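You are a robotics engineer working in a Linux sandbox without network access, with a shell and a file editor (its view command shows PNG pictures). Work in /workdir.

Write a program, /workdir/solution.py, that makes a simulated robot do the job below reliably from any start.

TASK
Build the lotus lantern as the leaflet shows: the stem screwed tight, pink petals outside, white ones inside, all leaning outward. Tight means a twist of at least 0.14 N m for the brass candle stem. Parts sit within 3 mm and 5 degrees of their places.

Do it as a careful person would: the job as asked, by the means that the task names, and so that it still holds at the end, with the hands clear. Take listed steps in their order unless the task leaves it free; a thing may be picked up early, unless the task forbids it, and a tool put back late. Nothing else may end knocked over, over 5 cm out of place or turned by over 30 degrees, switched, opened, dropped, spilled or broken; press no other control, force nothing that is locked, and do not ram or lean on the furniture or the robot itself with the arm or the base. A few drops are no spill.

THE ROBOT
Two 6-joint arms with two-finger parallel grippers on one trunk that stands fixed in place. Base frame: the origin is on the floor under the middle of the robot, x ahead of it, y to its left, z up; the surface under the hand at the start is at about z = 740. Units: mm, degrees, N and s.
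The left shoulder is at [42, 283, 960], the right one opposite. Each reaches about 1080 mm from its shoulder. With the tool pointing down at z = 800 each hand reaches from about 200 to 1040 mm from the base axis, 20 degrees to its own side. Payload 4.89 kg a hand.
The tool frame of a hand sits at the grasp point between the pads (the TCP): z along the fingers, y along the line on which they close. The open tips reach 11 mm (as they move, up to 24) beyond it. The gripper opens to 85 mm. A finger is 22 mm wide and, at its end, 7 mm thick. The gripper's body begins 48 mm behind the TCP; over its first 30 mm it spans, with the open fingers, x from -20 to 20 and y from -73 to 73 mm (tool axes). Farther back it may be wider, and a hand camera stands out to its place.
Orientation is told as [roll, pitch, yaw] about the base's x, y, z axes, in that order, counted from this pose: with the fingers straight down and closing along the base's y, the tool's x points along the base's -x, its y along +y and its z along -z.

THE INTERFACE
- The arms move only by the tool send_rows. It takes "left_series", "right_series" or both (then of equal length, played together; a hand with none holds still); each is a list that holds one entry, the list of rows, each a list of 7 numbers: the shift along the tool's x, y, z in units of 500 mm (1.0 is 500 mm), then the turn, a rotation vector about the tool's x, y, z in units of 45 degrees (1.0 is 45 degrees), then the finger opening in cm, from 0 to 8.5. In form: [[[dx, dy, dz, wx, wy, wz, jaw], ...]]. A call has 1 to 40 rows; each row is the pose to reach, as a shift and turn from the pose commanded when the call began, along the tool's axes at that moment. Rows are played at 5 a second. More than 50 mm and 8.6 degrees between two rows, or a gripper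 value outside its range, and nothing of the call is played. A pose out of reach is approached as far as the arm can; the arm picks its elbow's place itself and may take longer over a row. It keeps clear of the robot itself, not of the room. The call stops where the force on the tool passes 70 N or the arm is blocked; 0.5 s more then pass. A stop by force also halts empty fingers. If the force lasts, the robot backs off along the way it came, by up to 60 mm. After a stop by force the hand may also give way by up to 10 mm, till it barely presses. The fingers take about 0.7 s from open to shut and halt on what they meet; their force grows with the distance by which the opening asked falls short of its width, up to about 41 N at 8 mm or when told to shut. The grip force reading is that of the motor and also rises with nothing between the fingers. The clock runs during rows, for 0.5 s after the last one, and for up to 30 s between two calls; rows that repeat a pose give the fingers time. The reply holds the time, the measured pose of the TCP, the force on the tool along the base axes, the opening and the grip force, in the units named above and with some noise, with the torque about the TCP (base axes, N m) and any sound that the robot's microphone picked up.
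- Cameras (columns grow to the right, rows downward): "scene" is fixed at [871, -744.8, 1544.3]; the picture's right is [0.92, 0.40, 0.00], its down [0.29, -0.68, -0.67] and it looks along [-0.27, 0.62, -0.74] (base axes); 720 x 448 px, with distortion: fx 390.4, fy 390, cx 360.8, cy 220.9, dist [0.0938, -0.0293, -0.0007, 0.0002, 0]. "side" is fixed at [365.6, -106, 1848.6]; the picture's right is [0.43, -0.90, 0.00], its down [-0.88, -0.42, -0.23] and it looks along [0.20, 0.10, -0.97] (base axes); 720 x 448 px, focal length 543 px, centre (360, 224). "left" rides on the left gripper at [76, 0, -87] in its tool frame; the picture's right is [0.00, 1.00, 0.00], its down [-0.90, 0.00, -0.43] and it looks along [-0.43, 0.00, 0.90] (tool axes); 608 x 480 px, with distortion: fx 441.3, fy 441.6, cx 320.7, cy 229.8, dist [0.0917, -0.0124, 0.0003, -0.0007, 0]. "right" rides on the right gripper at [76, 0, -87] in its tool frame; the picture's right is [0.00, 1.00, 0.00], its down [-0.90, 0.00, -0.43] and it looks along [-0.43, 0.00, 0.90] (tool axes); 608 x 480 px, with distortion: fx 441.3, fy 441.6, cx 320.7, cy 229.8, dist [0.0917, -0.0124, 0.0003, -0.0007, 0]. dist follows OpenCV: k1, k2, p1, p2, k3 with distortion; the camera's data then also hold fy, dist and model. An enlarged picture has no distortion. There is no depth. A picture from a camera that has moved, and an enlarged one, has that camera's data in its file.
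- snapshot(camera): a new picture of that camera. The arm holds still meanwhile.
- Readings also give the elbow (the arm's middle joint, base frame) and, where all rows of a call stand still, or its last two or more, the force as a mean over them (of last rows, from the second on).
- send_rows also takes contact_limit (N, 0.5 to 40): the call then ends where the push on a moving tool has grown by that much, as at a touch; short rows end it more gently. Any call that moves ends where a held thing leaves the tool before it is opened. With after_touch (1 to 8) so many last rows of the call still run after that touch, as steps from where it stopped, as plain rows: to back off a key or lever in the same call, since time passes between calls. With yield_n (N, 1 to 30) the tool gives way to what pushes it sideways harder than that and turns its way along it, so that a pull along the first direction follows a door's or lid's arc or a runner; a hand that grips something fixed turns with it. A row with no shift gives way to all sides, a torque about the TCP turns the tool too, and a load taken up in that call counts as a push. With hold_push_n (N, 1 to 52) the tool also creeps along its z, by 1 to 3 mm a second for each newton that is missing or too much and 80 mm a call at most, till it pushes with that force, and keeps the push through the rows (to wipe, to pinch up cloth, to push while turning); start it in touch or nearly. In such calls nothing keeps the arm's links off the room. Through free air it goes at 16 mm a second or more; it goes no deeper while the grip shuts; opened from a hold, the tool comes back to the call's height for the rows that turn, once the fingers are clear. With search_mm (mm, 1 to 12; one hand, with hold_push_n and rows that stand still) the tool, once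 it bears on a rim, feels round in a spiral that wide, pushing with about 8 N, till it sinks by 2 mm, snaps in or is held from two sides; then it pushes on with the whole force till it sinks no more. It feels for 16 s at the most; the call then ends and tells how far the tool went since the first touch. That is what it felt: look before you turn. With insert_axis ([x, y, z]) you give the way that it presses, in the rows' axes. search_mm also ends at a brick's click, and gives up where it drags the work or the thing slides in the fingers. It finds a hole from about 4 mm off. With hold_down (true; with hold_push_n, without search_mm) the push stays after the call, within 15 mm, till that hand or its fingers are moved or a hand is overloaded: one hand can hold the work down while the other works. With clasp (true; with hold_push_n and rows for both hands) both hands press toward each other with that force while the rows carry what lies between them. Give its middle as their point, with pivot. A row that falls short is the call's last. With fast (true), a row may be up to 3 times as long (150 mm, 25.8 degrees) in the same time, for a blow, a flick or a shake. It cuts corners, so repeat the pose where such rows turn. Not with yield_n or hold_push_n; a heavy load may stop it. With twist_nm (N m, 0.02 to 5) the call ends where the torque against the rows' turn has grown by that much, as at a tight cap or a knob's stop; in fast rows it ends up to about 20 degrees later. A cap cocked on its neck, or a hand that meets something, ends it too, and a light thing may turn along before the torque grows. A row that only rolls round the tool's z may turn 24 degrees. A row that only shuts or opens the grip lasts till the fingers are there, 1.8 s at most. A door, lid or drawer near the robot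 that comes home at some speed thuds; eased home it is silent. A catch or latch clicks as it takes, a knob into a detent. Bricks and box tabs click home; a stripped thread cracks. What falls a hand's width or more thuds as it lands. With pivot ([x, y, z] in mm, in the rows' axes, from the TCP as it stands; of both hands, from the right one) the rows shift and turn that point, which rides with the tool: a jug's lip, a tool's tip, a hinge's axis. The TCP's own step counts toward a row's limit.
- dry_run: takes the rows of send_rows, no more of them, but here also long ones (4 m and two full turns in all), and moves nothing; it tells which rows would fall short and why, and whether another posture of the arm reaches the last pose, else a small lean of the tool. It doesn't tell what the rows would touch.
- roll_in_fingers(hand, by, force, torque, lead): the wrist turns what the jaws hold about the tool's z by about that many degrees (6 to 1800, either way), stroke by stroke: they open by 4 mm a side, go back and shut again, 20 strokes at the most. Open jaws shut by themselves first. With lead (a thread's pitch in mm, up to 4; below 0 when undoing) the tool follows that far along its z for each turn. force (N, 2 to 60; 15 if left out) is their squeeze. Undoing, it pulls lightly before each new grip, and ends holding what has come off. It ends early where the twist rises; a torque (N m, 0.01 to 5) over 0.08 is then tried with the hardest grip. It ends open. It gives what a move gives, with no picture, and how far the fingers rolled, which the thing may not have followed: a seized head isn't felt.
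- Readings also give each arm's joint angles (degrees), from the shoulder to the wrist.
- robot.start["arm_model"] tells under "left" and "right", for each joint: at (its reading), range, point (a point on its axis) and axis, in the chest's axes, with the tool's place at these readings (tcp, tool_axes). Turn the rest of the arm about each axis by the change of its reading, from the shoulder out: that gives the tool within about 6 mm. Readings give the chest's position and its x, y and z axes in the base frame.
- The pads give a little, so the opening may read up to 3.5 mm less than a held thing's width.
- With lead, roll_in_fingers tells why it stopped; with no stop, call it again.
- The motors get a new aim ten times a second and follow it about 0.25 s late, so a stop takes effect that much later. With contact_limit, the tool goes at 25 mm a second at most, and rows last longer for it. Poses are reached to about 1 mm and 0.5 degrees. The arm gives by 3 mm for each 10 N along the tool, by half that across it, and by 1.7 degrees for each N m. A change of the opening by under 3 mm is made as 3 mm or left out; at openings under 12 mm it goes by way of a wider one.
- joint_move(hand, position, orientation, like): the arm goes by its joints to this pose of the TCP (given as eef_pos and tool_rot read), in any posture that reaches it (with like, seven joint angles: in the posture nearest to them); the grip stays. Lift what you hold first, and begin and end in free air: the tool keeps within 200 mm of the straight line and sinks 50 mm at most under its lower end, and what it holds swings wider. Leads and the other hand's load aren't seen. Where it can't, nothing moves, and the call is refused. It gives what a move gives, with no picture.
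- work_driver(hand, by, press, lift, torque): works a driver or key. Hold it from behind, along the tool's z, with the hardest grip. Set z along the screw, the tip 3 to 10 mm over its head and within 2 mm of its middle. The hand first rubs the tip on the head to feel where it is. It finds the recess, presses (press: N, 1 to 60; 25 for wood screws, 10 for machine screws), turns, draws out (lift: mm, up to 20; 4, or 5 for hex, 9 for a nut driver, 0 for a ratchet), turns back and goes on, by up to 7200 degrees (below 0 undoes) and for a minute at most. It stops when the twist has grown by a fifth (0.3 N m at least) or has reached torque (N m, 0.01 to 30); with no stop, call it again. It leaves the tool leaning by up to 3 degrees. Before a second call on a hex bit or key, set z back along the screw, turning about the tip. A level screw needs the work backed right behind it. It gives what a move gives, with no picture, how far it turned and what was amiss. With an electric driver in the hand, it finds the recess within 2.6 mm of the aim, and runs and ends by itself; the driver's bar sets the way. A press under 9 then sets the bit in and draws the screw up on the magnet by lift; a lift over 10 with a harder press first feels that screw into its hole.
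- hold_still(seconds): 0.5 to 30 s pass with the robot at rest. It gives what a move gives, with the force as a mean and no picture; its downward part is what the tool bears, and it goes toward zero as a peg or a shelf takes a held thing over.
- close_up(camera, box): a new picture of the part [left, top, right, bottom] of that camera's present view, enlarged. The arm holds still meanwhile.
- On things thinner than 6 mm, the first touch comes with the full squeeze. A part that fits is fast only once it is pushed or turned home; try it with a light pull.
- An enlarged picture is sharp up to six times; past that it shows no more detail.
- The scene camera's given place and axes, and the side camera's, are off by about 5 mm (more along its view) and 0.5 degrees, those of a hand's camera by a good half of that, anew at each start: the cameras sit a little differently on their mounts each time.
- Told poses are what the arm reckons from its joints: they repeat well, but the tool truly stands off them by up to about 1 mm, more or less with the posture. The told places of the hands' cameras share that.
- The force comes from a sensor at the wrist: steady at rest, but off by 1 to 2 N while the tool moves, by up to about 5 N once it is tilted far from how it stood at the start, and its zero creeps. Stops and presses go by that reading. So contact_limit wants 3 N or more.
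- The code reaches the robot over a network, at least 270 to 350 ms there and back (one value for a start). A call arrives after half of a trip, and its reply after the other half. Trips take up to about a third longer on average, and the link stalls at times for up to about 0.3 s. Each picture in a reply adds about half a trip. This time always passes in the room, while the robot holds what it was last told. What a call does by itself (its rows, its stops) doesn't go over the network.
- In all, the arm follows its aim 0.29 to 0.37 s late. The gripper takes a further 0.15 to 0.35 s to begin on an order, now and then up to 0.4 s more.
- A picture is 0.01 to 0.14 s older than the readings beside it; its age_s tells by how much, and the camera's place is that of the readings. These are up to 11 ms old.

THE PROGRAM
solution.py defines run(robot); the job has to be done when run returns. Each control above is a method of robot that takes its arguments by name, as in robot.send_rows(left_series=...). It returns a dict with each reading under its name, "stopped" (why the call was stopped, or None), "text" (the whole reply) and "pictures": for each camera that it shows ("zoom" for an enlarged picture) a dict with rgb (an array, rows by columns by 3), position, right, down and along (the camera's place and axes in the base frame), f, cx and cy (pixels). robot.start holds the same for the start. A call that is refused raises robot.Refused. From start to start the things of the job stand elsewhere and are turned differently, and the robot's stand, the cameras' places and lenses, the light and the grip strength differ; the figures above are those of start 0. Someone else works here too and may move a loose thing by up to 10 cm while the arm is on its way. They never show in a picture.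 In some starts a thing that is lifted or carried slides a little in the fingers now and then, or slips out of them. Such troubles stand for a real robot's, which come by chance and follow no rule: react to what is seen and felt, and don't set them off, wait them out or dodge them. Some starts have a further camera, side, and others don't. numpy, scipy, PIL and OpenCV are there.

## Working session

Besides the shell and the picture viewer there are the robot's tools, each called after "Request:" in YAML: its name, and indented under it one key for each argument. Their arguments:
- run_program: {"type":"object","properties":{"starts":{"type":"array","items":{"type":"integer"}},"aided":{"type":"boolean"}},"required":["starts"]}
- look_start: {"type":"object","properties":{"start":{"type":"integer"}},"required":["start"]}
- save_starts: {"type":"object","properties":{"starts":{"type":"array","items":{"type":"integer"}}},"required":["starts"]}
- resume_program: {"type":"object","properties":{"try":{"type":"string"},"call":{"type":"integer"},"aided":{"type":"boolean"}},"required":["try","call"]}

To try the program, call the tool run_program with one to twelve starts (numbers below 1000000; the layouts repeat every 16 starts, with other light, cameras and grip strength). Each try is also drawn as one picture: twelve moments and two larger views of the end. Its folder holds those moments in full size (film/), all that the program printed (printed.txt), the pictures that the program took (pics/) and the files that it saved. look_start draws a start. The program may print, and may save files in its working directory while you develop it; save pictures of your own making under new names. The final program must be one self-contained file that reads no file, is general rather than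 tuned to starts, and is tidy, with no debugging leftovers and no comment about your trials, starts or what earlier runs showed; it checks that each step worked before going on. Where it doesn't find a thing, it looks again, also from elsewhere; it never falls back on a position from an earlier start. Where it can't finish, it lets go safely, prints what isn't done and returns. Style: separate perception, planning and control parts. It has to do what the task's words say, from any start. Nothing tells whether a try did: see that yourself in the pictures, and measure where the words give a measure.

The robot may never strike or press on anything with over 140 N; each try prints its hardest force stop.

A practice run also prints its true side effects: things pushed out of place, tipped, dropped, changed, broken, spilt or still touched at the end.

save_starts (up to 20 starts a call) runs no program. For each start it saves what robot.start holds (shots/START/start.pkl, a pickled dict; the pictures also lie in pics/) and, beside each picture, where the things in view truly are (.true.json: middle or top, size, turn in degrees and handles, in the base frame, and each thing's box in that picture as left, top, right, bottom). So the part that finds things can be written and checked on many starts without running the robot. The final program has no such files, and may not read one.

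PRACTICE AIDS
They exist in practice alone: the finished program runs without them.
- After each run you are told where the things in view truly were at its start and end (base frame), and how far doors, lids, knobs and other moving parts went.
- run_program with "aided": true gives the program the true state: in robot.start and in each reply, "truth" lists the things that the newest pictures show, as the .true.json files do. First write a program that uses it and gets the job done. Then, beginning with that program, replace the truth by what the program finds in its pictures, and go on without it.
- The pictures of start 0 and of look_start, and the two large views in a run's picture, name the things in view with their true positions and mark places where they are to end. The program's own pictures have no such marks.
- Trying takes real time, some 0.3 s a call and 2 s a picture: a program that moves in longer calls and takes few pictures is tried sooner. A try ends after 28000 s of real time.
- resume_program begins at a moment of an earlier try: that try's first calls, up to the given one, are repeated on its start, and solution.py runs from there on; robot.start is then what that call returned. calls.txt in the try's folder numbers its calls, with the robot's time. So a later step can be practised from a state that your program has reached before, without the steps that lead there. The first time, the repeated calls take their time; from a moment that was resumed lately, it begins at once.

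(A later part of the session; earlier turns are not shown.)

```bash
cd /workdir && wc -l src/*.py && cat src/00_head.py src/10_robot.py src/20_parts.py src/25_scene.py
```

```text
   139 src/00_head.py
   123 src/10_robot.py
   263 src/20_parts.py
   100 src/25_scene.py
   206 src/30_vision.py
   377 src/35_find.py
   175 src/37_check.py
   180 src/40_room.py
   480 src/45_jobs.py
   183 src/50_body.py
   462 src/60_build.py
  2688 total
"""Build the lotus lantern with two arms.

The order is the leaflet's: stem screwed onto the base, liner into the stem, tealight into
the liner, six pink petals into the outer slots, six white petals into the inner slots.

The file has five parts: geometry, models of the robot and the parts, perception, planning
and control.  Lengths are in mm and angles in degrees.  A pose is a 4 x 4 matrix, in the
robot's base frame unless its name says otherwise.
"""
import itertools
from dataclasses import dataclass, field, replace
from functools import cached_property, lru_cache

import cv2
import numpy as np
from scipy import ndimage
from scipy.optimize import linear_sum_assignment
from scipy.spatial import cKDTree
from scipy.spatial.distance import cdist
from scipy.spatial.transform import Rotation

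cv2.setNumThreads(1)


# ======================================================================================
# Geometry
# ======================================================================================

UP = np.array([0.0, 0.0, 1.0])
TOOL_DOWN = np.diag([-1.0, 1.0, -1.0])


def unit(v):
    v = np.asarray(v, float)
    return v / np.maximum(np.linalg.norm(v, axis=-1, keepdims=True), 1e-12)


def wrap(angle, period=360.0):
    return (angle + period / 2) % period - period / 2


def heading(degrees):
    return np.array([np.cos(np.radians(degrees)), np.sin(np.radians(degrees)), 0.0])


def azimuth(v):
    return float(np.degrees(np.arctan2(v[1], v[0])))


def angle_between(a, b):
    return float(np.degrees(np.arccos(np.clip(unit(a) @ unit(b), -1, 1))))


def turn(vector):
    """Rotation matrix of a rotation vector."""
    return cv2.Rodrigues(np.radians(np.asarray(vector, float)))[0]


def turn_vector(rotation):
    return Rotation.from_matrix(rotation).as_rotvec(degrees=True)


def turn_x(angle):
    return turn([angle, 0, 0])


def turn_y(angle):
    return turn([0, angle, 0])


def turn_z(angle):
    return turn([0, 0, angle])


def pose_of(position=(0, 0, 0), rotation=np.eye(3)):
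    pose = np.eye(4)
    pose[:3, :3], pose[:3, 3] = rotation, position
    return pose


def inverse(pose):
    return pose_of(-pose[:3, :3].T @ pose[:3, 3], pose[:3, :3].T)


def transform(pose, points):
    return np.asarray(points, float) @ pose[:3, :3].T + pose[:3, 3]


def shifted(pose, offset):
    return pose_of(pose[:3, 3] + offset, pose[:3, :3])


def backed(pose, distance):
    """The pose drawn back along its own z axis."""
    return shifted(pose, -distance * pose[:3, 2])


def turned_about(pose, rotation, point):
    return pose_of(point + rotation @ (pose[:3, 3] - point), rotation @ pose[:3, :3])


def gap_between(a, b):
    """Distance and angle between two poses."""
    cosine = (np.trace(a[:3, :3].T @ b[:3, :3]) - 1) / 2
    return (float(np.linalg.norm(a[:3, 3] - b[:3, 3])),
            float(np.degrees(np.arccos(np.clip(cosine, -1, 1)))))


def blend(a, b, share):
    step = turn_vector(a[:3, :3].T @ b[:3, :3])
    return pose_of(a[:3, 3] + share * (b[:3, 3] - a[:3, 3]), a[:3, :3] @ turn(share * step))


def circle(radius, z=0.0, count=48):
    angles = np.linspace(0, 2 * np.pi, count, endpoint=False)
    return np.c_[radius * np.cos(angles), radius * np.sin(angles), np.full(count, z)]


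def grid(*axes):
    return np.stack(np.meshgrid(*axes, indexing="ij"), -1).reshape(-1, len(axes))


def span(low, high, step):
    return np.linspace(low, high, max(2, int(np.ceil(abs(high - low) / step)) + 1))


def box_corners(low, high):
    return grid(*zip(low, high))


def box_distances(points, low, high):
    """How far points are from a box along its axes; negative inside."""
    return np.maximum(low - points, points - high).max(axis=-1)


def segment_distances(points, a, b):
    share = np.clip((points - a) @ (b - a) / max((b - a) @ (b - a), 1e-9), 0, 1)
    return np.linalg.norm(points - a - share[:, None] * (b - a), axis=1)


# ======================================================================================
# Models: the robot
# ======================================================================================

HANDS = ("left", "right")
SIDE = {"left": 1.0, "right": -1.0}
OTHER = {"left": "right", "right": "left"}
WIDE_OPEN = 85.0
CAMERA_MOUNT = pose_of([76.2, 0.0, -86.1], turn_y(-25.5) @ turn_z(90))
SLIM_BOXES = np.array([True, True, False] * 2 + [False] * 5)        # which of gripper_boxes()
HAND_OUTLINE = np.concatenate([box_corners((-21, -75, -100), (21, 75, 20)),
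                               box_corners((-59, -22, -128), (104, 22, -80))])


def finger_reach(opening):
    """How far the fingertips stand beyond the TCP; the linkage swings them out as it shuts."""
    return float(np.sqrt(57.5 ** 2 - (opening / 2 - 5.5) ** 2) - 33.0)


def finger_boxes(opening):
    """Pads, finger backs and knuckles as (low corner, high corner) in the tool frame."""
    tip, inner = finger_reach(opening), opening / 2
    one_side = [((-11, inner, tip - 38), (11, inner + 7, tip)),
                ((-7, inner + 7, tip - 38), (7, inner + 14, tip - 6)),
                ((-19, inner - 2, tip - 52), (19, inner + 30, tip - 37))]
    mirrored = [((lo[0], -hi[1], lo[2]), (hi[0], -lo[1], hi[2])) for lo, hi in one_side]
    return np.array(one_side + mirrored, float)


def gripper_boxes(opening):
    """The whole hand: fingers, linkage, body, camera and connector."""
    tip, outer = finger_reach(opening), min(opening / 2 + 42, 75)
    body = [((-20, -outer, tip - 68), (20, outer, tip - 50)),
            ((-21, -75, -100), (21, 75, tip - 66)),
            ((-39, -42, -200), (39, 42, -98)),
            ((30, -16, -128), (104, 16, -80)),
            ((-59, -22, -122), (-28, 22, -80))]
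    return np.concatenate([finger_boxes(opening), np.array(body, float)])


@lru_cache(maxsize=None)
def hand_points(opening):
    """Points all through the hand, and which of them belong to the fingers' ends."""
    groups = [grid(*(span(low, high, 6 if slim else 19) for low, high in box.T))
              for box, slim in zip(gripper_boxes(opening), SLIM_BOXES)]
    return np.concatenate(groups), np.repeat(SLIM_BOXES, [len(group) for group in groups])


@dataclass
class Posture:
    """An arm's joint angles, balls that cover its links, and its leeway in degrees."""
    joints: np.ndarray
    balls: np.ndarray
    radii: np.ndarray
    leeway: float

    @property
    def roll(self):
        return self.joints[5]


class Kinematics:
    """Closed-form inverse kinematics of one arm in its working posture (elbow up).

    The left arm is the mirror image of the right one, so both are solved as a right arm."""

    def __init__(self, hand, model, chest):
        self.mirror = np.array([1.0, -SIDE[hand], 1.0])
        points = (np.array(model["point"], float) + chest) * self.mirror
        tcp = (np.array(model["tcp"], float) + chest) * self.mirror
        lateral = heading(model["at"][0] + 90)
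        self.shoulder = points[0]
        self.shoulder_offset = (points[1] - points[0]) @ lateral
        self.wrist_offset = (points[5] - points[0]) @ lateral
        self.upper, self.fore = (np.linalg.norm(d - (d @ lateral) * lateral)
                                 for d in (points[3] - points[1], points[4] - points[3]))
        self.wrist_length = abs((tcp - points[5]) @ (np.array(model["axis"][5]) * self.mirror))
        self.tool_length = abs((tcp - points[5]) @ (np.array(model["axis"][6]) * self.mirror))
        self.limits = np.delete(np.array(model["range"], float), 2, axis=0)

    def solve(self, tool):
        """The posture that puts the tool at this pose; None when it is out of reach."""
        x, z = tool[:3, 0] * self.mirror, tool[:3, 2] * self.mirror
        wrist = tool[:3, 3] * self.mirror - self.tool_length * z
        offset = wrist - self.shoulder
        radius = np.hypot(offset[0], offset[1])
        if radius < self.wrist_offset + 20:
            return None
        pan = azimuth(offset) - np.degrees(np.arcsin(self.wrist_offset / radius))
        ahead, lateral = heading(pan), heading(pan + 90)
        link = unit(z @ ahead * UP - z[2] * ahead)
        bend = wrist - self.wrist_length * link
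        forward, up = (bend - self.shoulder) @ ahead, bend[2] - self.shoulder[2]
        cosine = ((forward ** 2 + up ** 2 - self.upper ** 2 - self.fore ** 2)
                  / (2 * self.upper * self.fore))
        if abs(cosine) >= 1:
            return None
        elbow = np.arccos(cosine)
        lift = np.arctan2(forward, up) - np.arctan2(self.fore * np.sin(elbow),
                                                    self.upper + self.fore * cosine)
        pitch = lift + elbow + np.pi / 2 - np.arctan2(link @ ahead, link[2])
        swing = np.arccos(z @ lateral)
        sideways = np.sin(swing) * lateral - np.cos(swing) * unit(z - (z @ lateral) * lateral)
        roll = np.arctan2(x @ sideways, -x @ link)
        joints = np.r_[pan, np.degrees([lift, elbow, pitch, swing, roll])]
        elbow_at = self.shoulder + self.upper * (np.sin(lift) * ahead + np.cos(lift) * UP)
        inward = self.shoulder_offset * lateral
        forearm_end = bend - self.wrist_offset * lateral
        links = [(self.shoulder + inward, elbow_at + inward, 62.0, 8),
                 (elbow_at, forearm_end, 50.0, 9),
                 (forearm_end, bend, 52.0, 4),
                 (bend - 15 * link, wrist, 48.0, 4),
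                 (wrist - 15 * z, wrist + 100 * z, 44.0, 4)]
        balls = np.concatenate([np.linspace(a, b, count) for a, b, _, count in links])
        radii = np.concatenate([[radius] * count for _, _, radius, count in links])
        hand = transform(tool, HAND_OUTLINE) * self.mirror
        from_trunk = min(np.min(balls[-12:, 0] - radii[-12:]) - 30, hand[:, 0].min() - 90,
                         segment_distances(hand, *links[0][:2]).min() - 85)
        leeway = min(np.min(joints - self.limits[:, 0]), np.min(self.limits[:, 1] - joints),
                     joints[2] - 14, 159 - joints[2], joints[4] - 20, 160 - joints[4],
                     from_trunk / 3)
        return Posture(joints, balls * self.mirror, radii, float(leeway))

# ======================================================================================
# Models: the parts
# ======================================================================================

TABLE_Z = 740.0
WORK_MIDDLE, WORK_HALF_SIZE = np.array([620.0, -50.0]), np.array([420.0, 640.0])
RACK_TOP = TABLE_Z + 20.0
BASE_RADIUS, BASE_TOP, STUD_HEIGHT = 85.0, TABLE_Z + 24.0, 9.0
SLOT_RING = {"pink": (68.0, 0.0), "white": (44.0, 30.0)}        # radius, angle of the first slot
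SLOT_LENGTH, SLOT_WIDTH, SLOT_DEPTH = 16.6, 4.4, 12.0
RESTING_LEAN = 4.0                      # a tab has play, so its petal sags outward by this much


@dataclass
class Edges:
    """Points on a part's visible edges, each with the direction in which it gets brighter."""
    points: np.ndarray
    brighter: np.ndarray
    visible: np.ndarray
    weight: np.ndarray


def slot_pose(base, colour, index):
    """Middle of a slot's mouth: x along the slot, y outward, z up."""
    radius, first = SLOT_RING[colour]
    angle = first + 60.0 * index
    return base @ pose_of(radius * heading(angle), turn_z(angle - 90))


class BaseShape:
    """The lantern base.  Its frame is in the middle of its top, x through an outer slot."""
    layer, slack = "green", 0.15

    def __init__(self):
        along, across = np.linspace(-0.4, 0.4, 6), np.array([-0.15, 0.15])
        mouth = [((a * SLOT_LENGTH, s * SLOT_WIDTH / 2, 0), (0, s, 0))
                 for s in (1, -1) for a in along]
        mouth += [((s * SLOT_LENGTH / 2, a * SLOT_WIDTH, 0), (s, 0, 0))
                  for s in (1, -1) for a in across]
        points, outward = np.array(mouth, float).transpose(1, 0, 2)
        slots = [slot_pose(np.eye(4), colour, i) for colour in SLOT_RING for i in range(6)]
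        self.slots = np.array([slot[:3, 3] for slot in slots])
        self.points = np.concatenate([transform(slot, points) for slot in slots])
        self.outward = np.concatenate([outward @ slot[:3, :3].T for slot in slots])

    def edges(self, eye):
        count = len(self.points)
        return Edges(self.points, self.outward, np.ones(count, bool), np.ones(count))


class PetalShape:
    """A petal: a glass blade, bent but not cupped, in a brass rim on a brass tab.

    Its frame is in the middle of the tab's end: x across, y the way it leans, z up the tab."""
    layer, slack = "blue", 0.15
    RIM, GLASS = 1.27, 1.0                 # radius of the rim, half the thickness of the glass
    TAB = np.array([15.6, 3.3, 18.6])

    def __init__(self, width, rests, half_widths, leans, heights):
        self.width = width                 # as the fingers feel it
        self.rests = rests                 # turns about x: flat on the table, propped on a board
        self.rim = np.c_[half_widths, leans, heights]
        widest = self.rim[:, 0] > self.rim[:, 0].max() - 0.6
        self.waist = self.rim[widest].mean(axis=0) * [0, 1, 1]
        self.tip = self.rim[-1] * [0, 1, 1]
        tab = grid([-7.8, 0, 7.8], [0], span(0, self.TAB[2], 5))
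        self.cloud = np.concatenate([tab] + [self.rim * [s, 1, 1]
                                             for s in np.linspace(-1, 1, 7)])
        self.trace_rim()

    def resting(self, rotation, floor=TABLE_Z):
        """The pose, at the origin of the floor plan, in which it touches a floor so turned."""
        return pose_of([0, 0, floor + self.RIM - (self.cloud @ rotation[2]).min()], rotation)

    def trace_rim(self):
        """Points all round the rim's wire, each with its directions."""
        loop = np.concatenate([self.rim, self.rim[::-1] * [-1, 1, 1], self.rim[:1]])
        rise = unit(np.diff(self.rim, axis=0) * [0, 1, 1])
        rise = np.concatenate([rise, rise[-1:], rise[::-1], rise[:1]])
        counts = [2] * (len(self.rim) - 1)
        counts = counts + [1] + counts + [6]
        piece = np.repeat(np.arange(len(counts)), counts)
        share = np.concatenate([(np.arange(n) + 0.5) / n for n in counts])
        self.wire = loop[piece] + share[:, None] * np.diff(loop, axis=0)[piece]
        self.along = unit(np.diff(loop, axis=0))[piece]
        self.normal = np.cross(rise, [1, 0, 0])[piece]
        self.inward = np.cross(self.along, self.normal)
        self.free = piece < len(counts) - 1

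    def hides(self, points, eye):
        """Which of the points lie behind the blade or the tab when seen from the eye."""
        profile = np.r_[[self.TAB * [0.5, 0, 0]], self.rim]
        start, step = profile[:-1], np.diff(profile, axis=0)
        ray = (eye - points)[:, None]
        gap = start - points[:, None]
        cross = ray[..., 1] * step[:, 2] - ray[..., 2] * step[:, 1] + 1e-9
        far = (gap[..., 1] * step[:, 2] - gap[..., 2] * step[:, 1]) / cross
        share = (gap[..., 1] * ray[..., 2] - gap[..., 2] * ray[..., 1]) / cross
        across = np.abs(points[:, None, 0] + far * ray[..., 0])
        return np.any((share >= 0) & (share <= 1) & (far * np.linalg.norm(ray, axis=2) > 6)
                      & (far < 1) & (across < start[:, 0] + share * step[:, 0] + 2), axis=1)

    def glass_edges(self, eye):
        """Where the bright glass meets the rim, and the rim meets what lies behind it."""
        sight = unit(eye - self.wire)
        facing = np.sum(self.normal * sight, axis=1)
        normal = self.normal * np.sign(facing)[:, None]
        flank = unit(np.cross(sight, self.along))
        flank *= np.sign(np.sum(flank * self.inward, axis=1))[:, None]
        overhung = np.sum(flank * normal, axis=1) * self.RIM > self.GLASS
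        seam = np.sqrt(self.RIM ** 2 - self.GLASS ** 2) * self.inward + self.GLASS * normal
        inner = self.wire + np.where(overhung[:, None], self.RIM * flank, seam)
        return [(inner, flank, np.abs(facing) > np.where(self.free, 0.25, 0.5), 1.0),
                (self.wire - self.RIM * flank, -flank, self.free & (np.abs(facing) > 0.12), 0.35)]

    def tab_edges(self, eye):
        """The outline of the tab, which is dark in blue light."""
        corner = self.TAB * [0.5, 0.5, 1.0]
        found = []
        for start, end, faces, count in (
                [((x, y, 0), (x, y, 1), ((x, 0, 0), (0, y, 0)), 5)
                 for x in (1, -1) for y in (1, -1)]
                + [((x, -1, 0), (x, 1, 0), ((x, 0, 0), (0, 0, -1)), 1) for x in (1, -1)]
                + [((-1, y, 0), (1, y, 0), ((0, y, 0), (0, 0, -1)), 6) for y in (1, -1)]):
            start, end, faces = corner * start, corner * end, np.array(faces, float)
            points = start + np.outer((np.arange(count) + 1) / (count + 1), end - start)
            sight = unit(eye - points)
            outward = unit(np.cross(sight, end - start))
            outward *= np.sign(outward @ faces.sum(axis=0))[:, None]
            found.append((points, outward, np.prod(sight @ faces.T, axis=1) < 0, 0.6))
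        return found

    def edges(self, eye):
        groups = self.glass_edges(eye) + self.tab_edges(eye)
        points, brighter, visible = (np.concatenate([g[i] for g in groups]) for i in range(3))
        weight = np.concatenate([np.full(len(g[0]), g[3]) for g in groups])
        return Edges(points, brighter, visible & ~self.hides(points, eye), weight)


class RoundShape:
    """The stem, the liner or the tealight.  Its frame is in the middle of its top.

    `seat`: how high over the base it ends up.  `entry`: how much higher it stands if it
    misses its place, and how far it has to sink from there to be in."""
    slack = 0.6

    def __init__(self, radius, height, wall, layer, seat, entry, grip_depth):
        self.radius, self.height, self.wall, self.layer = radius, height, wall, layer
        self.top_when_built = BASE_TOP + seat + height
        self.entry, self.grip_depth = entry, grip_depth
        self.width = 2 * radius
        self.cloud = np.concatenate([circle(radius, z, 24) for z in (0, -wall)]
                                    + [circle(radius / 2, -height, 8)])

    def hides(self, points, eye):
        """Which of the points, all lower than its top, lie behind it when seen from the eye."""
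        hidden = np.zeros(len(points), bool)
        for z in (0.0, -self.wall / 2, -self.wall):
            share = (z - points[:, 2]) / (eye[2] - points[:, 2])
            crossing = points[:, :2] + share[:, None] * (eye - points)[:, :2]
            hidden |= (share > 0.02) & (np.linalg.norm(crossing, axis=1) < self.radius + 1.0)
        return hidden

    def edges(self, eye):
        points, outward = circle(self.radius), circle(1.0)
        ones = np.ones(len(points))
        if self.layer == "blue":           # pale wax against a grey cup
            return Edges(points, -outward, ones > 0, ones)
        near_side = np.sum(outward * (eye - points), axis=1) > 0
        return Edges(points - np.outer(near_side, self.wall * UP), outward, ones > 0, ones)


class RingsShape:
    """The circular edges that a round part shows from close by, each as (radius, height)."""
    layer, slack = "colour", 0.25

    def __init__(self, top, skirt=()):
        self.points = np.concatenate([circle(*ring) for ring in (*top, *skirt)])
        self.outward = unit(self.points * [1, 1, 0])
        self.on_top = np.arange(len(self.points)) < len(circle(1.0)) * len(top)

    def edges(self, eye):
        near_side = np.sum(self.outward * unit(eye - self.points), axis=1) > 0.15
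        return Edges(self.points, self.outward, self.on_top | near_side,
                     np.full(len(self.points), 0.9))


class RackShape:
    """A wooden board with slots.  Its frame is in the middle of its top."""
    layer, slack = "greyness", 1.0

    def __init__(self, depth, width):
        self.half = np.array([depth, width]) / 2
        along = np.linspace(-0.95, 0.95, 14)[:, None]
        sides = [np.array(side) for side in ((1, 0), (-1, 0), (0, 1), (0, -1))]
        outline = np.concatenate([(side + along * side[::-1]) * self.half for side in sides])
        self.points = np.c_[outline, np.zeros(len(outline))]
        self.outward = np.repeat([[*side, 0.0] for side in sides], len(along), axis=0)

    def covers(self, x, y):
        return (np.abs(x) < self.half[0]) & (np.abs(y) < self.half[1])

    def edges(self, eye):
        near_side = np.sum(self.outward * (eye - self.points), axis=1) > 0
        ones = np.ones(len(self.points))
        return Edges(self.points - np.outer(near_side, (RACK_TOP - TABLE_Z) * UP), self.outward,
                     ones > 0, ones)


class LeafletShape:
    """The leaflet on its stand.  Its frame is in the middle of its lower edge, x to the wall."""
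    layer, slack = "blue", 2.0
    HALF_WIDTH, DEPTH, WALL = 210.0, 195.0, 225.0
    TOP = np.array([160.0, 0.0, 250.0])

    def edges(self, eye):
        lower = np.outer(np.linspace(-0.97, 0.97, 30), [0, self.HALF_WIDTH, 0])
        rising = np.outer(np.linspace(0.04, 0.8, 12), self.TOP)
        points = np.concatenate([lower, rising + [0, self.HALF_WIDTH, 0],
                                 rising - [0, self.HALF_WIDTH, 0]])
        inward = np.repeat([unit(self.TOP), [0, -1, 0], [0, 1, 0]], [30, 12, 12], axis=0)
        return Edges(points, inward, np.ones(len(points), bool), np.ones(len(points)))

    def hides(self, points, eye):
        normal = np.cross(self.TOP, [0, 1, 0])
        share = (points @ normal) / ((points - eye) @ normal + 1e-9)
        hit = points + share[:, None] * (eye - points)
        return ((share > 0) & (share < 1) & (np.abs(hit[:, 1]) < self.HALF_WIDTH + 5)
                & (hit[:, 2] > -5) & (hit[:, 2] < self.TOP[2] + 5))


ROUND = {
    "stem": RoundShape(27.5, 36.0, 9.0, "greyness", seat=0.0, entry=(9.0, 3.2), grip_depth=13.0),
    "liner": RoundShape(23.5, 16.0, 13.5, "greyness", seat=30.0, entry=(6.0, 3.5), grip_depth=7.0),
    "tealight": RoundShape(19.0, 20.0, 20.0, "blue", seat=36.0, entry=(10.0, 7.5), grip_depth=7.0)}
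RINGS = {"stem": RingsShape([(27.5, 0.0), (24.0, 0.0)], [(27.5, -9.0)]),
         "liner": RingsShape([(23.5, -1.2), (20.9, -1.2)], [(23.5, -16.0)]),
         "tealight": RingsShape([(19.0, -0.2)])}
PETAL = {
    "pink": PetalShape(
        53.4, (-48, -35),
        [7.61, 11.20, 14.72, 17.56, 19.87, 22.29, 23.58, 24.90, 26.07, 26.61, 26.79, 26.82,
         26.12, 24.77, 23.37, 20.56, 17.74, 14.03, 9.90, 5.64, 1.08],
        [0.03, 0.95, 2.75, 4.83, 7.45, 10.42, 13.85, 17.51, 21.20, 25.00, 28.85, 32.72, 36.75,
         40.81, 44.90, 49.04, 53.02, 56.89, 60.50, 63.78, 66.80],
        [18.42, 22.96, 27.22, 31.33, 35.07, 38.48, 41.36, 43.89, 46.35, 48.59, 50.73, 52.83,
         54.62, 56.37, 58.12, 59.81, 61.91, 64.21, 66.92, 70.06, 73.46]),
    "white": PetalShape(
        41.3, (109, 92),
        [7.97, 9.99, 11.95, 13.91, 15.89, 17.68, 18.62, 19.77, 20.43, 20.76, 20.83, 20.75,
         19.79, 18.90, 17.56, 15.40, 13.25, 10.41, 7.39, 4.40, 0.97],
        [0.06, 0.08, 0.66, 1.45, 2.48, 3.68, 5.32, 6.98, 8.59, 10.22, 11.81, 13.37, 15.04,
         16.55, 18.02, 19.37, 20.51, 21.44, 22.09, 22.31, 22.40],
        [18.71, 22.76, 26.75, 30.70, 34.57, 38.38, 42.00, 45.59, 49.18, 52.73, 56.26, 59.78,
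         63.21, 66.70, 70.18, 73.70, 77.29, 80.93, 84.60, 88.33, 92.06])}
SHAPE = {**ROUND, **PETAL}              # in the order of the leaflet
ON_TOP = {"stem": "liner", "liner": "tealight"}
NAMES = {"stem": "stem", "liner": "liner", "tealight": "tealight",
         "pink": "pink petal", "white": "white petal"}
BASE = BaseShape()
RACKS = (RackShape(190.0, 224.0), RackShape(190.0, 200.0))
LEAFLET = LeafletShape()
# ======================================================================================
# Models: the scene
# ======================================================================================

@dataclass(eq=False)
class Part:
    """A petal, the stem, the liner or the tealight, and how well the pictures bore it out."""
    kind: str
    pose: np.ndarray
    support: float = 1.0

    @cached_property
    def cloud(self):
        return transform(self.pose, SHAPE[self.kind].cloud)

    @property
    def middle(self):
        return transform(self.pose, PETAL[self.kind].waist if self.kind in PETAL else [0, 0, 0])

    def hides(self, points, eye):
        to_part = inverse(self.pose)
        return SHAPE[self.kind].hides(transform(to_part, points), transform(to_part, eye))


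def places_of(kind):
    """A place in the lantern is (kind, number of the slot or 0)."""
    return [(kind, index) for index in range(6 if kind in PETAL else 1)]


@dataclass
class Scene:
    """What stands on the table, and which places in the lantern are filled."""
    base: np.ndarray
    leaflet: np.ndarray = None
    racks: list = field(default_factory=list)
    loose: list = field(default_factory=list)
    filled: list = field(default_factory=list)
    ground: np.ndarray = None           # outline of an area that is known to be table

    def seat(self, place, lean=RESTING_LEAN):
        """The pose that a part has in its place."""
        kind, index = place
        if kind in ROUND:
            return pose_of([*self.base[:2, 3], ROUND[kind].top_when_built])
        return slot_pose(self.base, kind, index) @ pose_of([0, 0, -SLOT_DEPTH], turn_x(-lean))

    @property
    def built(self):
        return [Part(place[0], self.seat(place)) for place in self.filled]

    def free_places(self, kind):
        return [place for place in places_of(kind) if place not in self.filled]

    def floor(self, points):
        """The height of the table, the board or the base under each point."""
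        points = np.atleast_2d(points)
        height = np.full(len(points), TABLE_Z)
        for shape, pose in self.racks:
            height[shape.covers(*transform(inverse(pose), points).T[:2])] = RACK_TOP
        height[np.linalg.norm(points[:, :2] - self.base[:2, 3], axis=1) < BASE_RADIUS] = BASE_TOP
        return height

    def outline_ground(self):
        """Whatever lies between things that stand on the table is table, too."""
        points = [transform(self.base, circle(BASE_RADIUS)),
                  *([part.middle, part.pose[:3, 3]] for part in self.loose if part.support > 0.45),
                  *(transform(pose, shape.points) for shape, pose in self.racks)]
        if self.ground is not None:
            points.append(np.c_[self.ground[:, 0], np.zeros(len(self.ground))])
        if self.leaflet is not None:
            points.append(transform(self.leaflet, [[0, s * LEAFLET.HALF_WIDTH, 0] for s in (1, -1)]))
        self.ground = cv2.convexHull(np.concatenate(points)[:, :2].astype(np.float32))

    def inset(self, point):
        """How far a point lies inside the known ground."""
        return cv2.pointPolygonTest(self.ground, (float(point[0]), float(point[1])), True)

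    def spots(self, step, inset):
        """A grid of points on the table, this far or more from the end of the known ground."""
        low, high = WORK_MIDDLE - WORK_HALF_SIZE, WORK_MIDDLE + WORK_HALF_SIZE
        points = grid(span(low[0], high[0], step), span(low[1], high[1], step), [TABLE_Z])
        return points[[self.inset(point) >= inset for point in points]]

    def off_limits(self, point, eye):
        """Whether what seems to lie at this point is print on the leaflet, or beyond our reach."""
        if np.any(np.abs(point[:2] - WORK_MIDDLE) > WORK_HALF_SIZE):
            return True
        if self.leaflet is None:
            return False
        to_leaflet = inverse(self.leaflet)
        return bool(LEAFLET.hides(transform(to_leaflet, [point]), transform(to_leaflet, eye))[0])

    def screen(self, *others):
        """A test for points that the built parts, or these others, hide from an eye."""
        parts = self.built + list(others)

        def hidden(points, eye):
            return np.any([part.hides(points, eye) for part in parts]
                          + [np.zeros(len(points), bool)], axis=0)
        return hidden
```

```bash
cd /workdir && cat src/45_jobs.py
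```

```text
# ======================================================================================
# Planning: which part next, by which hand and with which grip
# ======================================================================================

FINGER_PLAY = 9.0                       # the fingers come this much wider than the part
RELEASE_PLAY = 6.0                      # and leave it this much wider
LOOK_BACK = 70.0                        # a hand looks at a part from this far before its grip
HOVER = 100.0                           # a petal arrives this high over its seat
TIP_HEIGHT = 0.7                        # of the fingertips over what a part lies on
LANTERN_BERTH = 235.0                   # other work is done this far from the lantern's middle
SETTING_LEANS = {"pink": (-20, -10, -28, -35, 0, -42), "white": (15, 25, 5, -5, 35, -12)}
NO_WAY = 1e4


@dataclass(frozen=True)
class Grip:
    """A way to hold a part.

    Styles: "rim" round a round part; "waist" by a petal's edges, fit for setting it in;
    "tab" by the ends of its tab, fit for handing it over; "across" only to move it away.
    The angle is the hand's lean in a petal's frame, or its yaw over a round part."""
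    kind: str
    style: str
    angle: float
    camera_inside: bool = True
    cost: float = 0.0

    @property
    def width(self):
        return 16.0 if self.style == "tab" else SHAPE[self.kind].width

    @property
    def opening(self):
        return self.width + FINGER_PLAY

    @property
    def depths(self):
        """How far the fingertips should reach past the point that they hold, and at least."""
        if self.style == "rim":
            return ROUND[self.kind].grip_depth, 5.0
        return {"waist": (9.0, 2.5), "tab": (6.5, 0.3), "across": (7.0, 1.2)}[self.style]

    @property
    def point(self):
        """The point of the part that comes between the fingers."""
        if self.style == "rim":
            return np.zeros(3)
        return np.array([0.0, 0.0, 6.5]) if self.style == "tab" else PETAL[self.kind].waist

    @cached_property
    def pose(self):
        """Of the tool in the part's frame."""
        if self.style == "rim":
            rotation = turn_z(self.angle)
        else:
            rotation = turn_x(-self.angle) @ turn_z(90 if self.camera_inside else -90)
        return backed(pose_of(self.point, rotation @ TOOL_DOWN),
                      finger_reach(self.width) - self.depths[0])

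    def tool_on(self, part):
        """The tool's pose for this grip; the fingers stay level if the part is nearly so."""
        tool = part.pose @ self.pose
        level = tool[:3, 1] * [1, 1, 0]
        roll = min(angle_between(tool[:3, 1], level), 8.0)
        return turned_about(tool, turn(roll * unit(np.cross(tool[:3, 1], level))),
                            transform(part.pose, self.point))

    def following(self, before, after):
        """This grip once a part was seen better; one from above keeps its way through the room."""
        if self.style in ("rim", "waist"):
            return self
        return replace(self, angle=self.angle + wrap(pitch_of(after.pose) - pitch_of(before.pose)))

    @property
    def load(self):
        return Load(self.kind, inverse(self.pose), self.width)


@lru_cache(maxsize=None)
def setting_grips(kind):
    if kind in ROUND:
        return [Grip(kind, "rim", yaw, cost=abs(yaw) / 90) for yaw in range(-165, 180, 15)]
    return [Grip(kind, "waist", lean, inside, 1.5 * rank + (0 if inside else 14))
            for rank, lean in enumerate(SETTING_LEANS[kind]) for inside in (True, False)]


def pitch_of(pose):
    return float(np.degrees(np.arctan2(pose[2, 1], pose[2, 2])))


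def upright_grips(part, style):
    """Grips from about straight above on a petal as it lies."""
    return [Grip(part.kind, style, pitch_of(part.pose) + tilt, inside, abs(tilt) / 4 + inside)
            for tilt in (0, -12, 12, -24, 24) for inside in (False, True)]


def tightness(clearance):
    """The cost of having this little room."""
    return NO_WAY if clearance < 0 else 4 * max(0.0, 3.8 - clearance)


def strain(kinematics, tool):
    """The cost of a posture near the arm's limits."""
    posture = kinematics.solve(tool)
    if posture is None or posture.leeway < LEAST_LEEWAY:
        return NO_WAY
    return 0.3 * max(0.0, 14 - posture.leeway)


def lies_under(lower, upper):
    """Whether one part would lift the other one with it."""
    near = cdist(lower.cloud[:, :2], upper.cloud[:, :2]) < 3.5
    above = (upper.cloud[:, 2] - lower.cloud[:, 2:])[near]
    return len(above) > 5 and above.mean() > 0


def tip_height(scene, tool, width):
    """How high the fingertips stay over the floor while they shut on, or leave, this width."""
    ys = np.array([width, width + FINGER_PLAY + 14]) / 2
    tips = transform(tool, grid([-11, 0, 11], np.r_[ys, -ys], [finger_reach(width)]))
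    return float(np.min(tips[:, 2] - scene.floor(tips)))


@dataclass
class Pick:
    """Where a hand is to shut on a part."""
    part: Part
    hand: str
    grip: Grip
    tool: np.ndarray
    cost: float

    def load(self, tool):
        """How the part sits in a hand that shut on it at this pose; shutting centres it."""
        pose = inverse(tool) @ self.part.pose
        off_centre = transform(pose, self.grip.point)[1]
        return Load(self.part.kind, shifted(pose, [0, -off_centre, 0]), self.grip.width)


@dataclass
class Job:
    """Take a part; perhaps hand it over at a meeting pose; set it in its place, or else aside."""
    pick: Pick
    place: tuple = None
    second_grip: Grip = None
    meeting: np.ndarray = None


@dataclass
class Drag:
    """Slide a petal by `shift` under the shut fingers, which rest on its back at `tool`."""
    part: Part
    hand: str
    tool: np.ndarray
    shift: np.ndarray


def lying_flat(part):
    """A petal as it will lie once nothing props it up."""
    shape = PETAL[part.kind]
    flat = shape.resting(turn_z(azimuth(part.pose[:3, 0])) @ turn_x(shape.rests[0]))
    return Part(part.kind, shifted(flat, part.pose[:3, 3] * [1, 1, 0]))


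class Planner:
    def __init__(self, kinematics):
        self.kinematics = kinematics
        self.failed_picks, self.failed_settings, self.drags = [], [], []
        self.crowding = {}

    # ---- taking a part

    def pick(self, scene, room, part, hand, grip):
        """The pick with this hand and grip, or None if there is no room for it."""
        tool = grip.tool_on(part)
        if tool[2, 2] > -0.55:
            return None
        lack = max(0.0, TIP_HEIGHT - tip_height(scene, tool, grip.width)) / -tool[2, 2]
        tool, kinematics = backed(tool, lack), self.kinematics[hand]
        lookout = backed(tool, LOOK_BACK)
        cost = max(strain(kinematics, tool), strain(kinematics, lookout))
        if lack > grip.depths[0] - grip.depths[1] or cost >= NO_WAY:
            return None

        def room_at(pose):
            way = [backed(pose, back) for back in (0, 10, 25, 45)] + [shifted(pose, 55 * UP)]
            return room.clearance_along(kinematics, way, grip.opening, enough=-3)

        clearance = room_at(tool)
        if -3 < clearance < 2.5:            # it may fit with one finger close to the part
            sidesteps = [shifted(tool, side * tool[:3, 1]) for side in (0, -3, 3)]
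            gaps = [clearance] + [room_at(pose) - 1 for pose in sidesteps[1:]]
            tool, clearance = sidesteps[int(np.argmax(gaps))], max(gaps)
        cost += tightness(clearance)
        if cost >= NO_WAY or room.clearance(kinematics, lookout, WIDE_OPEN) < 2:
            return None
        cost += grip.cost + 0.25 * lack ** 2 - SIDE[hand] * tool[1, 3] / 250
        cost += sum(3 + 12 * (old.hand == hand and gap_between(old.tool, tool)[1] < 8)
                    for old in self.failures(part))
        return Pick(part, hand, grip, tool, cost)

    def failures(self, part):
        return [old for old in self.failed_picks
                if np.linalg.norm(old.part.middle - part.middle) < 12]

    def picks(self, scene, room, part, grips):
        found = [self.pick(scene, room, part, hand, grip) for hand in HANDS for grip in grips]
        return sorted(filter(None, found), key=lambda pick: pick.cost)

    def useful_picks(self, scene, room, part):
        """Picks after which the part can go to the lantern."""
        tabs = upright_grips(part, "tab") if part.kind in PETAL else []
        return self.picks(scene, room, part, setting_grips(part.kind) + tabs)

    # ---- setting it in

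    def setting_cost(self, scene, room, hand, load, place):
        kinematics = self.kinematics[hand]
        tool = load.tool_for(scene.seat(place, lean=0))
        way = ([shifted(tool, height * UP) for height in (0, 15, 35, 60, HOVER)]
               + [backed(tool, back) for back in (15, 35, LOOK_BACK)])
        cost = max(strain(kinematics, pose) for pose in (tool, way[4], way[-1]))
        if cost < NO_WAY:
            cost += tightness(room.clearance_along(kinematics, way, load.width + RELEASE_PLAY))
        return cost + 8 * self.failed_settings.count((hand, place))

    def lookout(self, scene, hand, load, place):
        """Where to hold a petal over its slot so that the hand's camera sees both, and if it does."""
        mouth, room = slot_pose(scene.base, *place), Room(scene)
        slot = transform(mouth, grid([-8, 0, 8], [-2.5, 0, 2.5, 4.5], [0]))

        def hidden(tool):
            eye = (tool @ CAMERA_MOUNT)[:3, 3]
            return scene.screen(Part(load.kind, tool @ load.pose))(slot, eye).mean()

        tools = [load.tool_for(mouth @ pose_of([0, outward, 16])) for outward in (0, 5, 10, 16)]
        tool = min(tools[:1] + [tool for tool in tools[1:] if room.clearance(
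            self.kinematics[hand], tool, load.width, load) > 4], key=hidden)
        return tool, hidden(tool) < 0.3

    def round_seat(self, scene, hand, load):
        """The pose for a round part in its place that suits the hand best; it may turn at will."""
        room, seat = Room(scene), scene.seat((load.kind, 0))
        kinematics = self.kinematics[hand]

        def cost(pose):
            tool = load.tool_for(pose)
            return (strain(kinematics, tool) + gap_between(tool, pose_of(rotation=TOOL_DOWN))[1] / 30
                    + tightness(room.clearance(kinematics, tool, WIDE_OPEN)))
        return min((seat @ pose_of(rotation=turn_z(yaw)) for yaw in range(0, 360, 15)), key=cost)

    def meeting_pose(self, scene, pick, second_grip):
        """Where, over the table and off the lantern, a petal can pass from hand to hand."""
        giver, taker = pick.hand, OTHER[pick.hand]
        held = inverse(pick.part.pose) @ pick.tool
        apart = wrap(pick.grip.angle - second_grip.angle)
        attitude = (turn_z(0 if apart * SIDE[giver] > 0 else 180)
                    @ turn_x(second_grip.angle + apart / 2))
        spots = scene.spots(70, 30)
        from_lantern = np.linalg.norm(spots[:, :2] - scene.base[:2, 3], axis=1)
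        detour = np.linalg.norm(spots - pick.part.middle, axis=1) + from_lantern
        spots = spots[np.argsort(detour + 10 * np.maximum(LANTERN_BERTH - from_lantern, 0))][:24]
        room = Room(scene, [pick.part])
        for yaws in ((0, -20, 20), (-45, 45, -70, 70)):
            for spot, height, yaw in itertools.product(spots, (75, 130), yaws):
                pose = pose_of(spot + height * UP, turn_z(yaw) @ attitude)
                ways = {hand: [backed(pose @ grip, back) for back in (0, 35, LOOK_BACK)]
                        for hand, grip in ((giver, held), (taker, second_grip.pose))}
                if (all(strain(self.kinematics[hand], tool) < 2
                        for hand in HANDS for tool in ways[hand][::2])
                        and all(room.clearance_along(self.kinematics[hand], ways[hand], 65,
                                                     enough=20) >= 20 for hand in HANDS)
                        and self.hands_pass(scene, pick, second_grip, ways)):
                    return pose
        return None

    def hands_pass(self, scene, pick, second_grip, ways):
        """Whether each hand can come and go while the other one holds the petal."""
        openings = {pick.hand: pick.grip.opening, OTHER[pick.hand]: second_grip.opening}
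        for hand, other in OTHER.items():
            figure = figure_of(self.kinematics[other], ways[other][0], openings[other])
            if Room(scene, [pick.part], figure).clearance_along(
                    self.kinematics[hand], ways[hand], openings[hand]) < 4:
                return False
        return True

    def petal_job(self, scene, parts):
        """Shares the free slots out among the loose petals, and returns the job to begin with."""
        room, kind = Room(scene), parts[0].kind
        places, grips = scene.free_places(kind), setting_grips(kind)
        setting = {(hand, grip, place): self.setting_cost(scene, room, hand, grip.load, place)
                   for hand in HANDS for grip in grips for place in places}
        options = {}
        for i, part in enumerate(parts):
            picks = self.useful_picks(scene, room, part)
            for j, place in enumerate(places):
                way = np.linalg.norm(scene.seat(place)[:3, 3] - part.middle) / 150
                jobs = [(way + pick.cost + setting[pick.hand, pick.grip, place], Job(pick, place))
                        for pick in picks if pick.grip.style == "waist"]
                jobs += [(way + 16 + pick.cost + grip.cost + setting[OTHER[pick.hand], grip, place],
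                          Job(pick, place, grip))
                         for pick in picks if pick.grip.style == "tab" for grip in grips]
                options[i, j] = sorted((job for job in jobs if job[0] < NO_WAY / 2),
                                       key=lambda job: job[0])
        costs = np.array([[options[i, j][0][0] if options[i, j] else 100.0
                           for j in range(len(places))] for i in range(len(parts))])
        shares = set(zip(*linear_sum_assignment(costs + self.doubts(parts)[:, None])))
        hurry = self.urgencies(scene, parts)
        for i, j in sorted(options, key=lambda ij: (-hurry[ij[0]] + costs[ij] / 10
                                                    + 3 * (ij not in shares))):
            for _, job in options[i, j][:4]:
                if job.second_grip:
                    job.meeting = self.meeting_pose(scene, job.pick, job.second_grip)
                if job.second_grip is None or job.meeting is not None:
                    return job
        return None

    @staticmethod
    def doubts(parts):
        return np.array([60 * max(0.0, 0.5 - part.support) for part in parts])

    def urgencies(self, scene, parts):
        """Petals near the lantern go first, those that lie under others or are in doubt last."""
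        return [-np.linalg.norm(part.middle - scene.base[:3, 3]) / 200 - doubt / 5
                - 10 * any(lies_under(part, other) for other in scene.loose if other is not part)
                for part, doubt in zip(parts, self.doubts(parts))]

    # ---- moving it out of the way

    def outlook(self, scene, part):
        """For each hand, the cost of its best useful pick of a part once the pink petals stand."""
        grown = replace(scene, filled=scene.filled + scene.free_places("pink"))
        room = Room(grown, [part])
        crowded = room.tree.query(part.cloud)[0].min() < 18
        picks = [] if crowded else self.useful_picks(grown, room, part)
        return [min([30.0] + [pick.cost for pick in picks if pick.hand == hand]) for hand in HANDS]

    def crowds_lantern(self, scene, part):
        """Whether a petal is in the way of the pink ones, or would be out of reach beside them."""
        if part not in self.crowding:
            distance = np.linalg.norm(part.cloud[:, :2] - scene.base[:2, 3], axis=1).min()
            self.crowding[part] = (distance < LANTERN_BERTH - 20 and min(
                self.outlook(replace(scene, loose=[]), part)) > 17)
        return self.crowding[part]

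    def resting_place(self, scene, hand, load, near):
        """A free place on the table or a board where the hand can lay its load down."""
        room, kinematics = Room(scene), self.kinematics[hand]
        if load.kind in ROUND:
            rest = pose_of((TABLE_Z + ROUND[load.kind].height) * UP)
        else:
            shape = PETAL[load.kind]
            lean = pitch_of(load.pose) + 180
            rest = shape.resting(turn_x(lean + np.clip(wrap(shape.rests[0] - lean), -48, 48)))
            rest = shifted(rest, -transform(rest, shape.waist) * [1, 1, 0])
        spots = scene.spots(25, 35)
        spots = spots[np.linalg.norm(spots[:, :2] - scene.base[:2, 3], axis=1) > LANTERN_BERTH - 35]
        spots[:, 2] = scene.floor(spots) - TABLE_Z
        spots = spots[np.argsort(np.linalg.norm(spots - near, axis=1) / 2 + np.abs(spots[:, 1])
                                 + 8 * spots[:, 2])]
        free = room.tree.query(spots + TABLE_Z * UP)[0]
        usable = []
        for berth in (30, 16):
            for spot, yaw in itertools.product(spots[free > berth + 15], range(0, 360, 45)):
                part = Part(load.kind, pose_of(spot, turn_z(yaw)) @ rest)
                if not self.is_free(scene, room, part, berth):
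                    continue
                tool = load.tool_for(part.pose)
                tool = shifted(tool, max(0.0, -tip_height(scene, tool, load.width)) * UP)
                way = [shifted(tool, up * UP) for up in (4, 30, 60)]
                if strain(kinematics, way[0]) > 1 or room.clearance_along(
                        kinematics, way, load.width + RELEASE_PLAY, enough=3) < 3:
                    continue
                costs = self.outlook(scene, part)
                usable.append((2 * min(costs) + max(costs), part.pose))
                if usable[-1][0] < 9 or len(usable) >= 30:
                    return min(usable, key=lambda place: place[0])[1]
        return min(usable, key=lambda place: place[0])[1] if usable else None

    @staticmethod
    def is_free(scene, room, part, berth):
        """Whether a part would lie on one level, with this much room all round it."""
        around = (part.cloud[::6, None] + circle(berth, count=8)).reshape(-1, 3)
        floor = scene.floor(around)
        if floor.min() != floor.max() or floor[0] == BASE_TOP:
            return False
        around[:, 2] = floor + 6
        return (room.solid_distances(around).min() > 0
                and room.tree.query(part.cloud)[0].min() > berth)

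    def any_picks(self, scene, room, part):
        grips = setting_grips(part.kind)
        if part.kind in PETAL:
            grips = upright_grips(part, "tab") + upright_grips(part, "across") + grips
        return self.picks(scene, room, part, grips)

    def clearing_job(self, scene, parts):
        """A job that moves one of these parts to a free place."""
        room = Room(scene)
        for part in sorted(parts, key=lambda part: any(
                lies_under(part, other) for other in scene.loose if other is not part)):
            for pick in self.any_picks(scene, room, part):
                return Job(pick)
        return None

    def slides(self, scene, room, part):
        """Free shifts over the table after which a petal offers a grip, the shortest first."""
        flat, leeway = lying_flat(part), min(3.0, room.distance_to(part.cloud) - 1.5)
        tried = [drag.shift for drag in self.drags
                 if np.linalg.norm(drag.part.middle - part.middle) < 8]
        for distance, bearing in itertools.product((14, 25, 45, 70, 100), range(0, 360, 30)):
            shift = distance * heading(azimuth(part.pose[:3, 0]) + bearing)
            moved = Part(part.kind, shifted(flat.pose, shift))
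            if (all(np.linalg.norm(shift - old) > 8 for old in tried)
                    and scene.inset(moved.middle) > -20 and room.distance_to(moved.cloud) > 2
                    and all(room.distance_to(part.cloud + share * shift) > leeway
                            for share in (0.25, 0.5, 0.75))):
                picks = self.any_picks(scene, room, moved)
                if picks and picks[0].cost < 14:
                    yield shift

    def drag_job(self, scene, parts):
        """A drag that frees one of these parts; only lying petals can be dragged."""
        for part in parts:
            if part.kind in ROUND or part.pose[2, 2] > 0.93:
                continue
            room = Room(scene, [part])
            back = transform(part.pose, PETAL[part.kind].rim[3:13] * [0, 1, 1])
            spot = back[back[:, 2].argmax()] + (PetalShape.GLASS + finger_reach(0)) * UP
            for shift in self.slides(scene, room, part):
                for hand, yaw in itertools.product(HANDS[::1 if spot[1] > 0 else -1],
                                                   (0, 90, -90, 180)):
                    tool = pose_of(spot, turn_z(wrap(azimuth(shift), 90) + yaw) @ TOOL_DOWN)
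                    way = [backed(tool, LOOK_BACK), tool, shifted(tool, shift / 2),
                           shifted(tool, shift)]
                    if (all(strain(self.kinematics[hand], pose) < 3 for pose in way)
                            and room.clearance_along(self.kinematics[hand], way, 0) > 1):
                        return Drag(part, hand, tool, shift)
        return None

    # ---- the order of things

    def next_job(self, scene, kind):
        """The next job or drag towards having the parts of this kind in their places."""
        parts = [part for part in scene.loose if part.kind == kind]
        job = self.drag_job(scene, [part for part in parts if len(self.failures(part)) >= 2])
        if kind in ROUND:
            for part in parts:
                picks = self.useful_picks(scene, Room(scene), part)
                job = Job(picks[0], (kind, 0)) if picks else None
        elif parts and not job:
            crowding = [part for part in scene.loose if part.kind in PETAL
                        and scene.free_places("pink") and self.crowds_lantern(scene, part)]
            if [part.kind for part in crowding] == [kind]:
                job = self.petal_job(scene, crowding)
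            job = (job or self.clearing_job(scene, sorted(crowding, key=lambda p: p.kind == kind))
                   or self.drag_job(scene, crowding)
                   or self.petal_job(scene, parts) or self.clearing_job(scene, parts))
        neighbours = [other for other in scene.loose if other.kind != kind and any(
            cdist(other.cloud, part.cloud).min() < 45 for part in parts)]
        return job or self.drag_job(scene, parts) or self.clearing_job(scene, neighbours)


class HoleSearch:
    """Where to try next for a hole whose place is known only roughly."""

    def __init__(self, doubt, play):
        self.play = np.array(play)
        self.spots = grid(*[np.linspace(-3, 3, 25) * doubt] * 2)
        self.belief = np.exp(-0.5 * np.sum((self.spots / doubt) ** 2, axis=1)) + 0.01

    def chances(self, offsets):
        """Of going in from each offset, were the hole at each of the spots."""
        return np.exp(-np.sum(((offsets[:, None] - self.spots) / self.play) ** 2, axis=2) ** 2)

    def next_offset(self):
        return np.r_[self.spots[np.argmax(self.chances(self.spots) @ self.belief)], 0.0]

    def rule_out(self, offset):
        self.belief *= 1 - 0.85 * self.chances(offset[None, :2])[0]
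```

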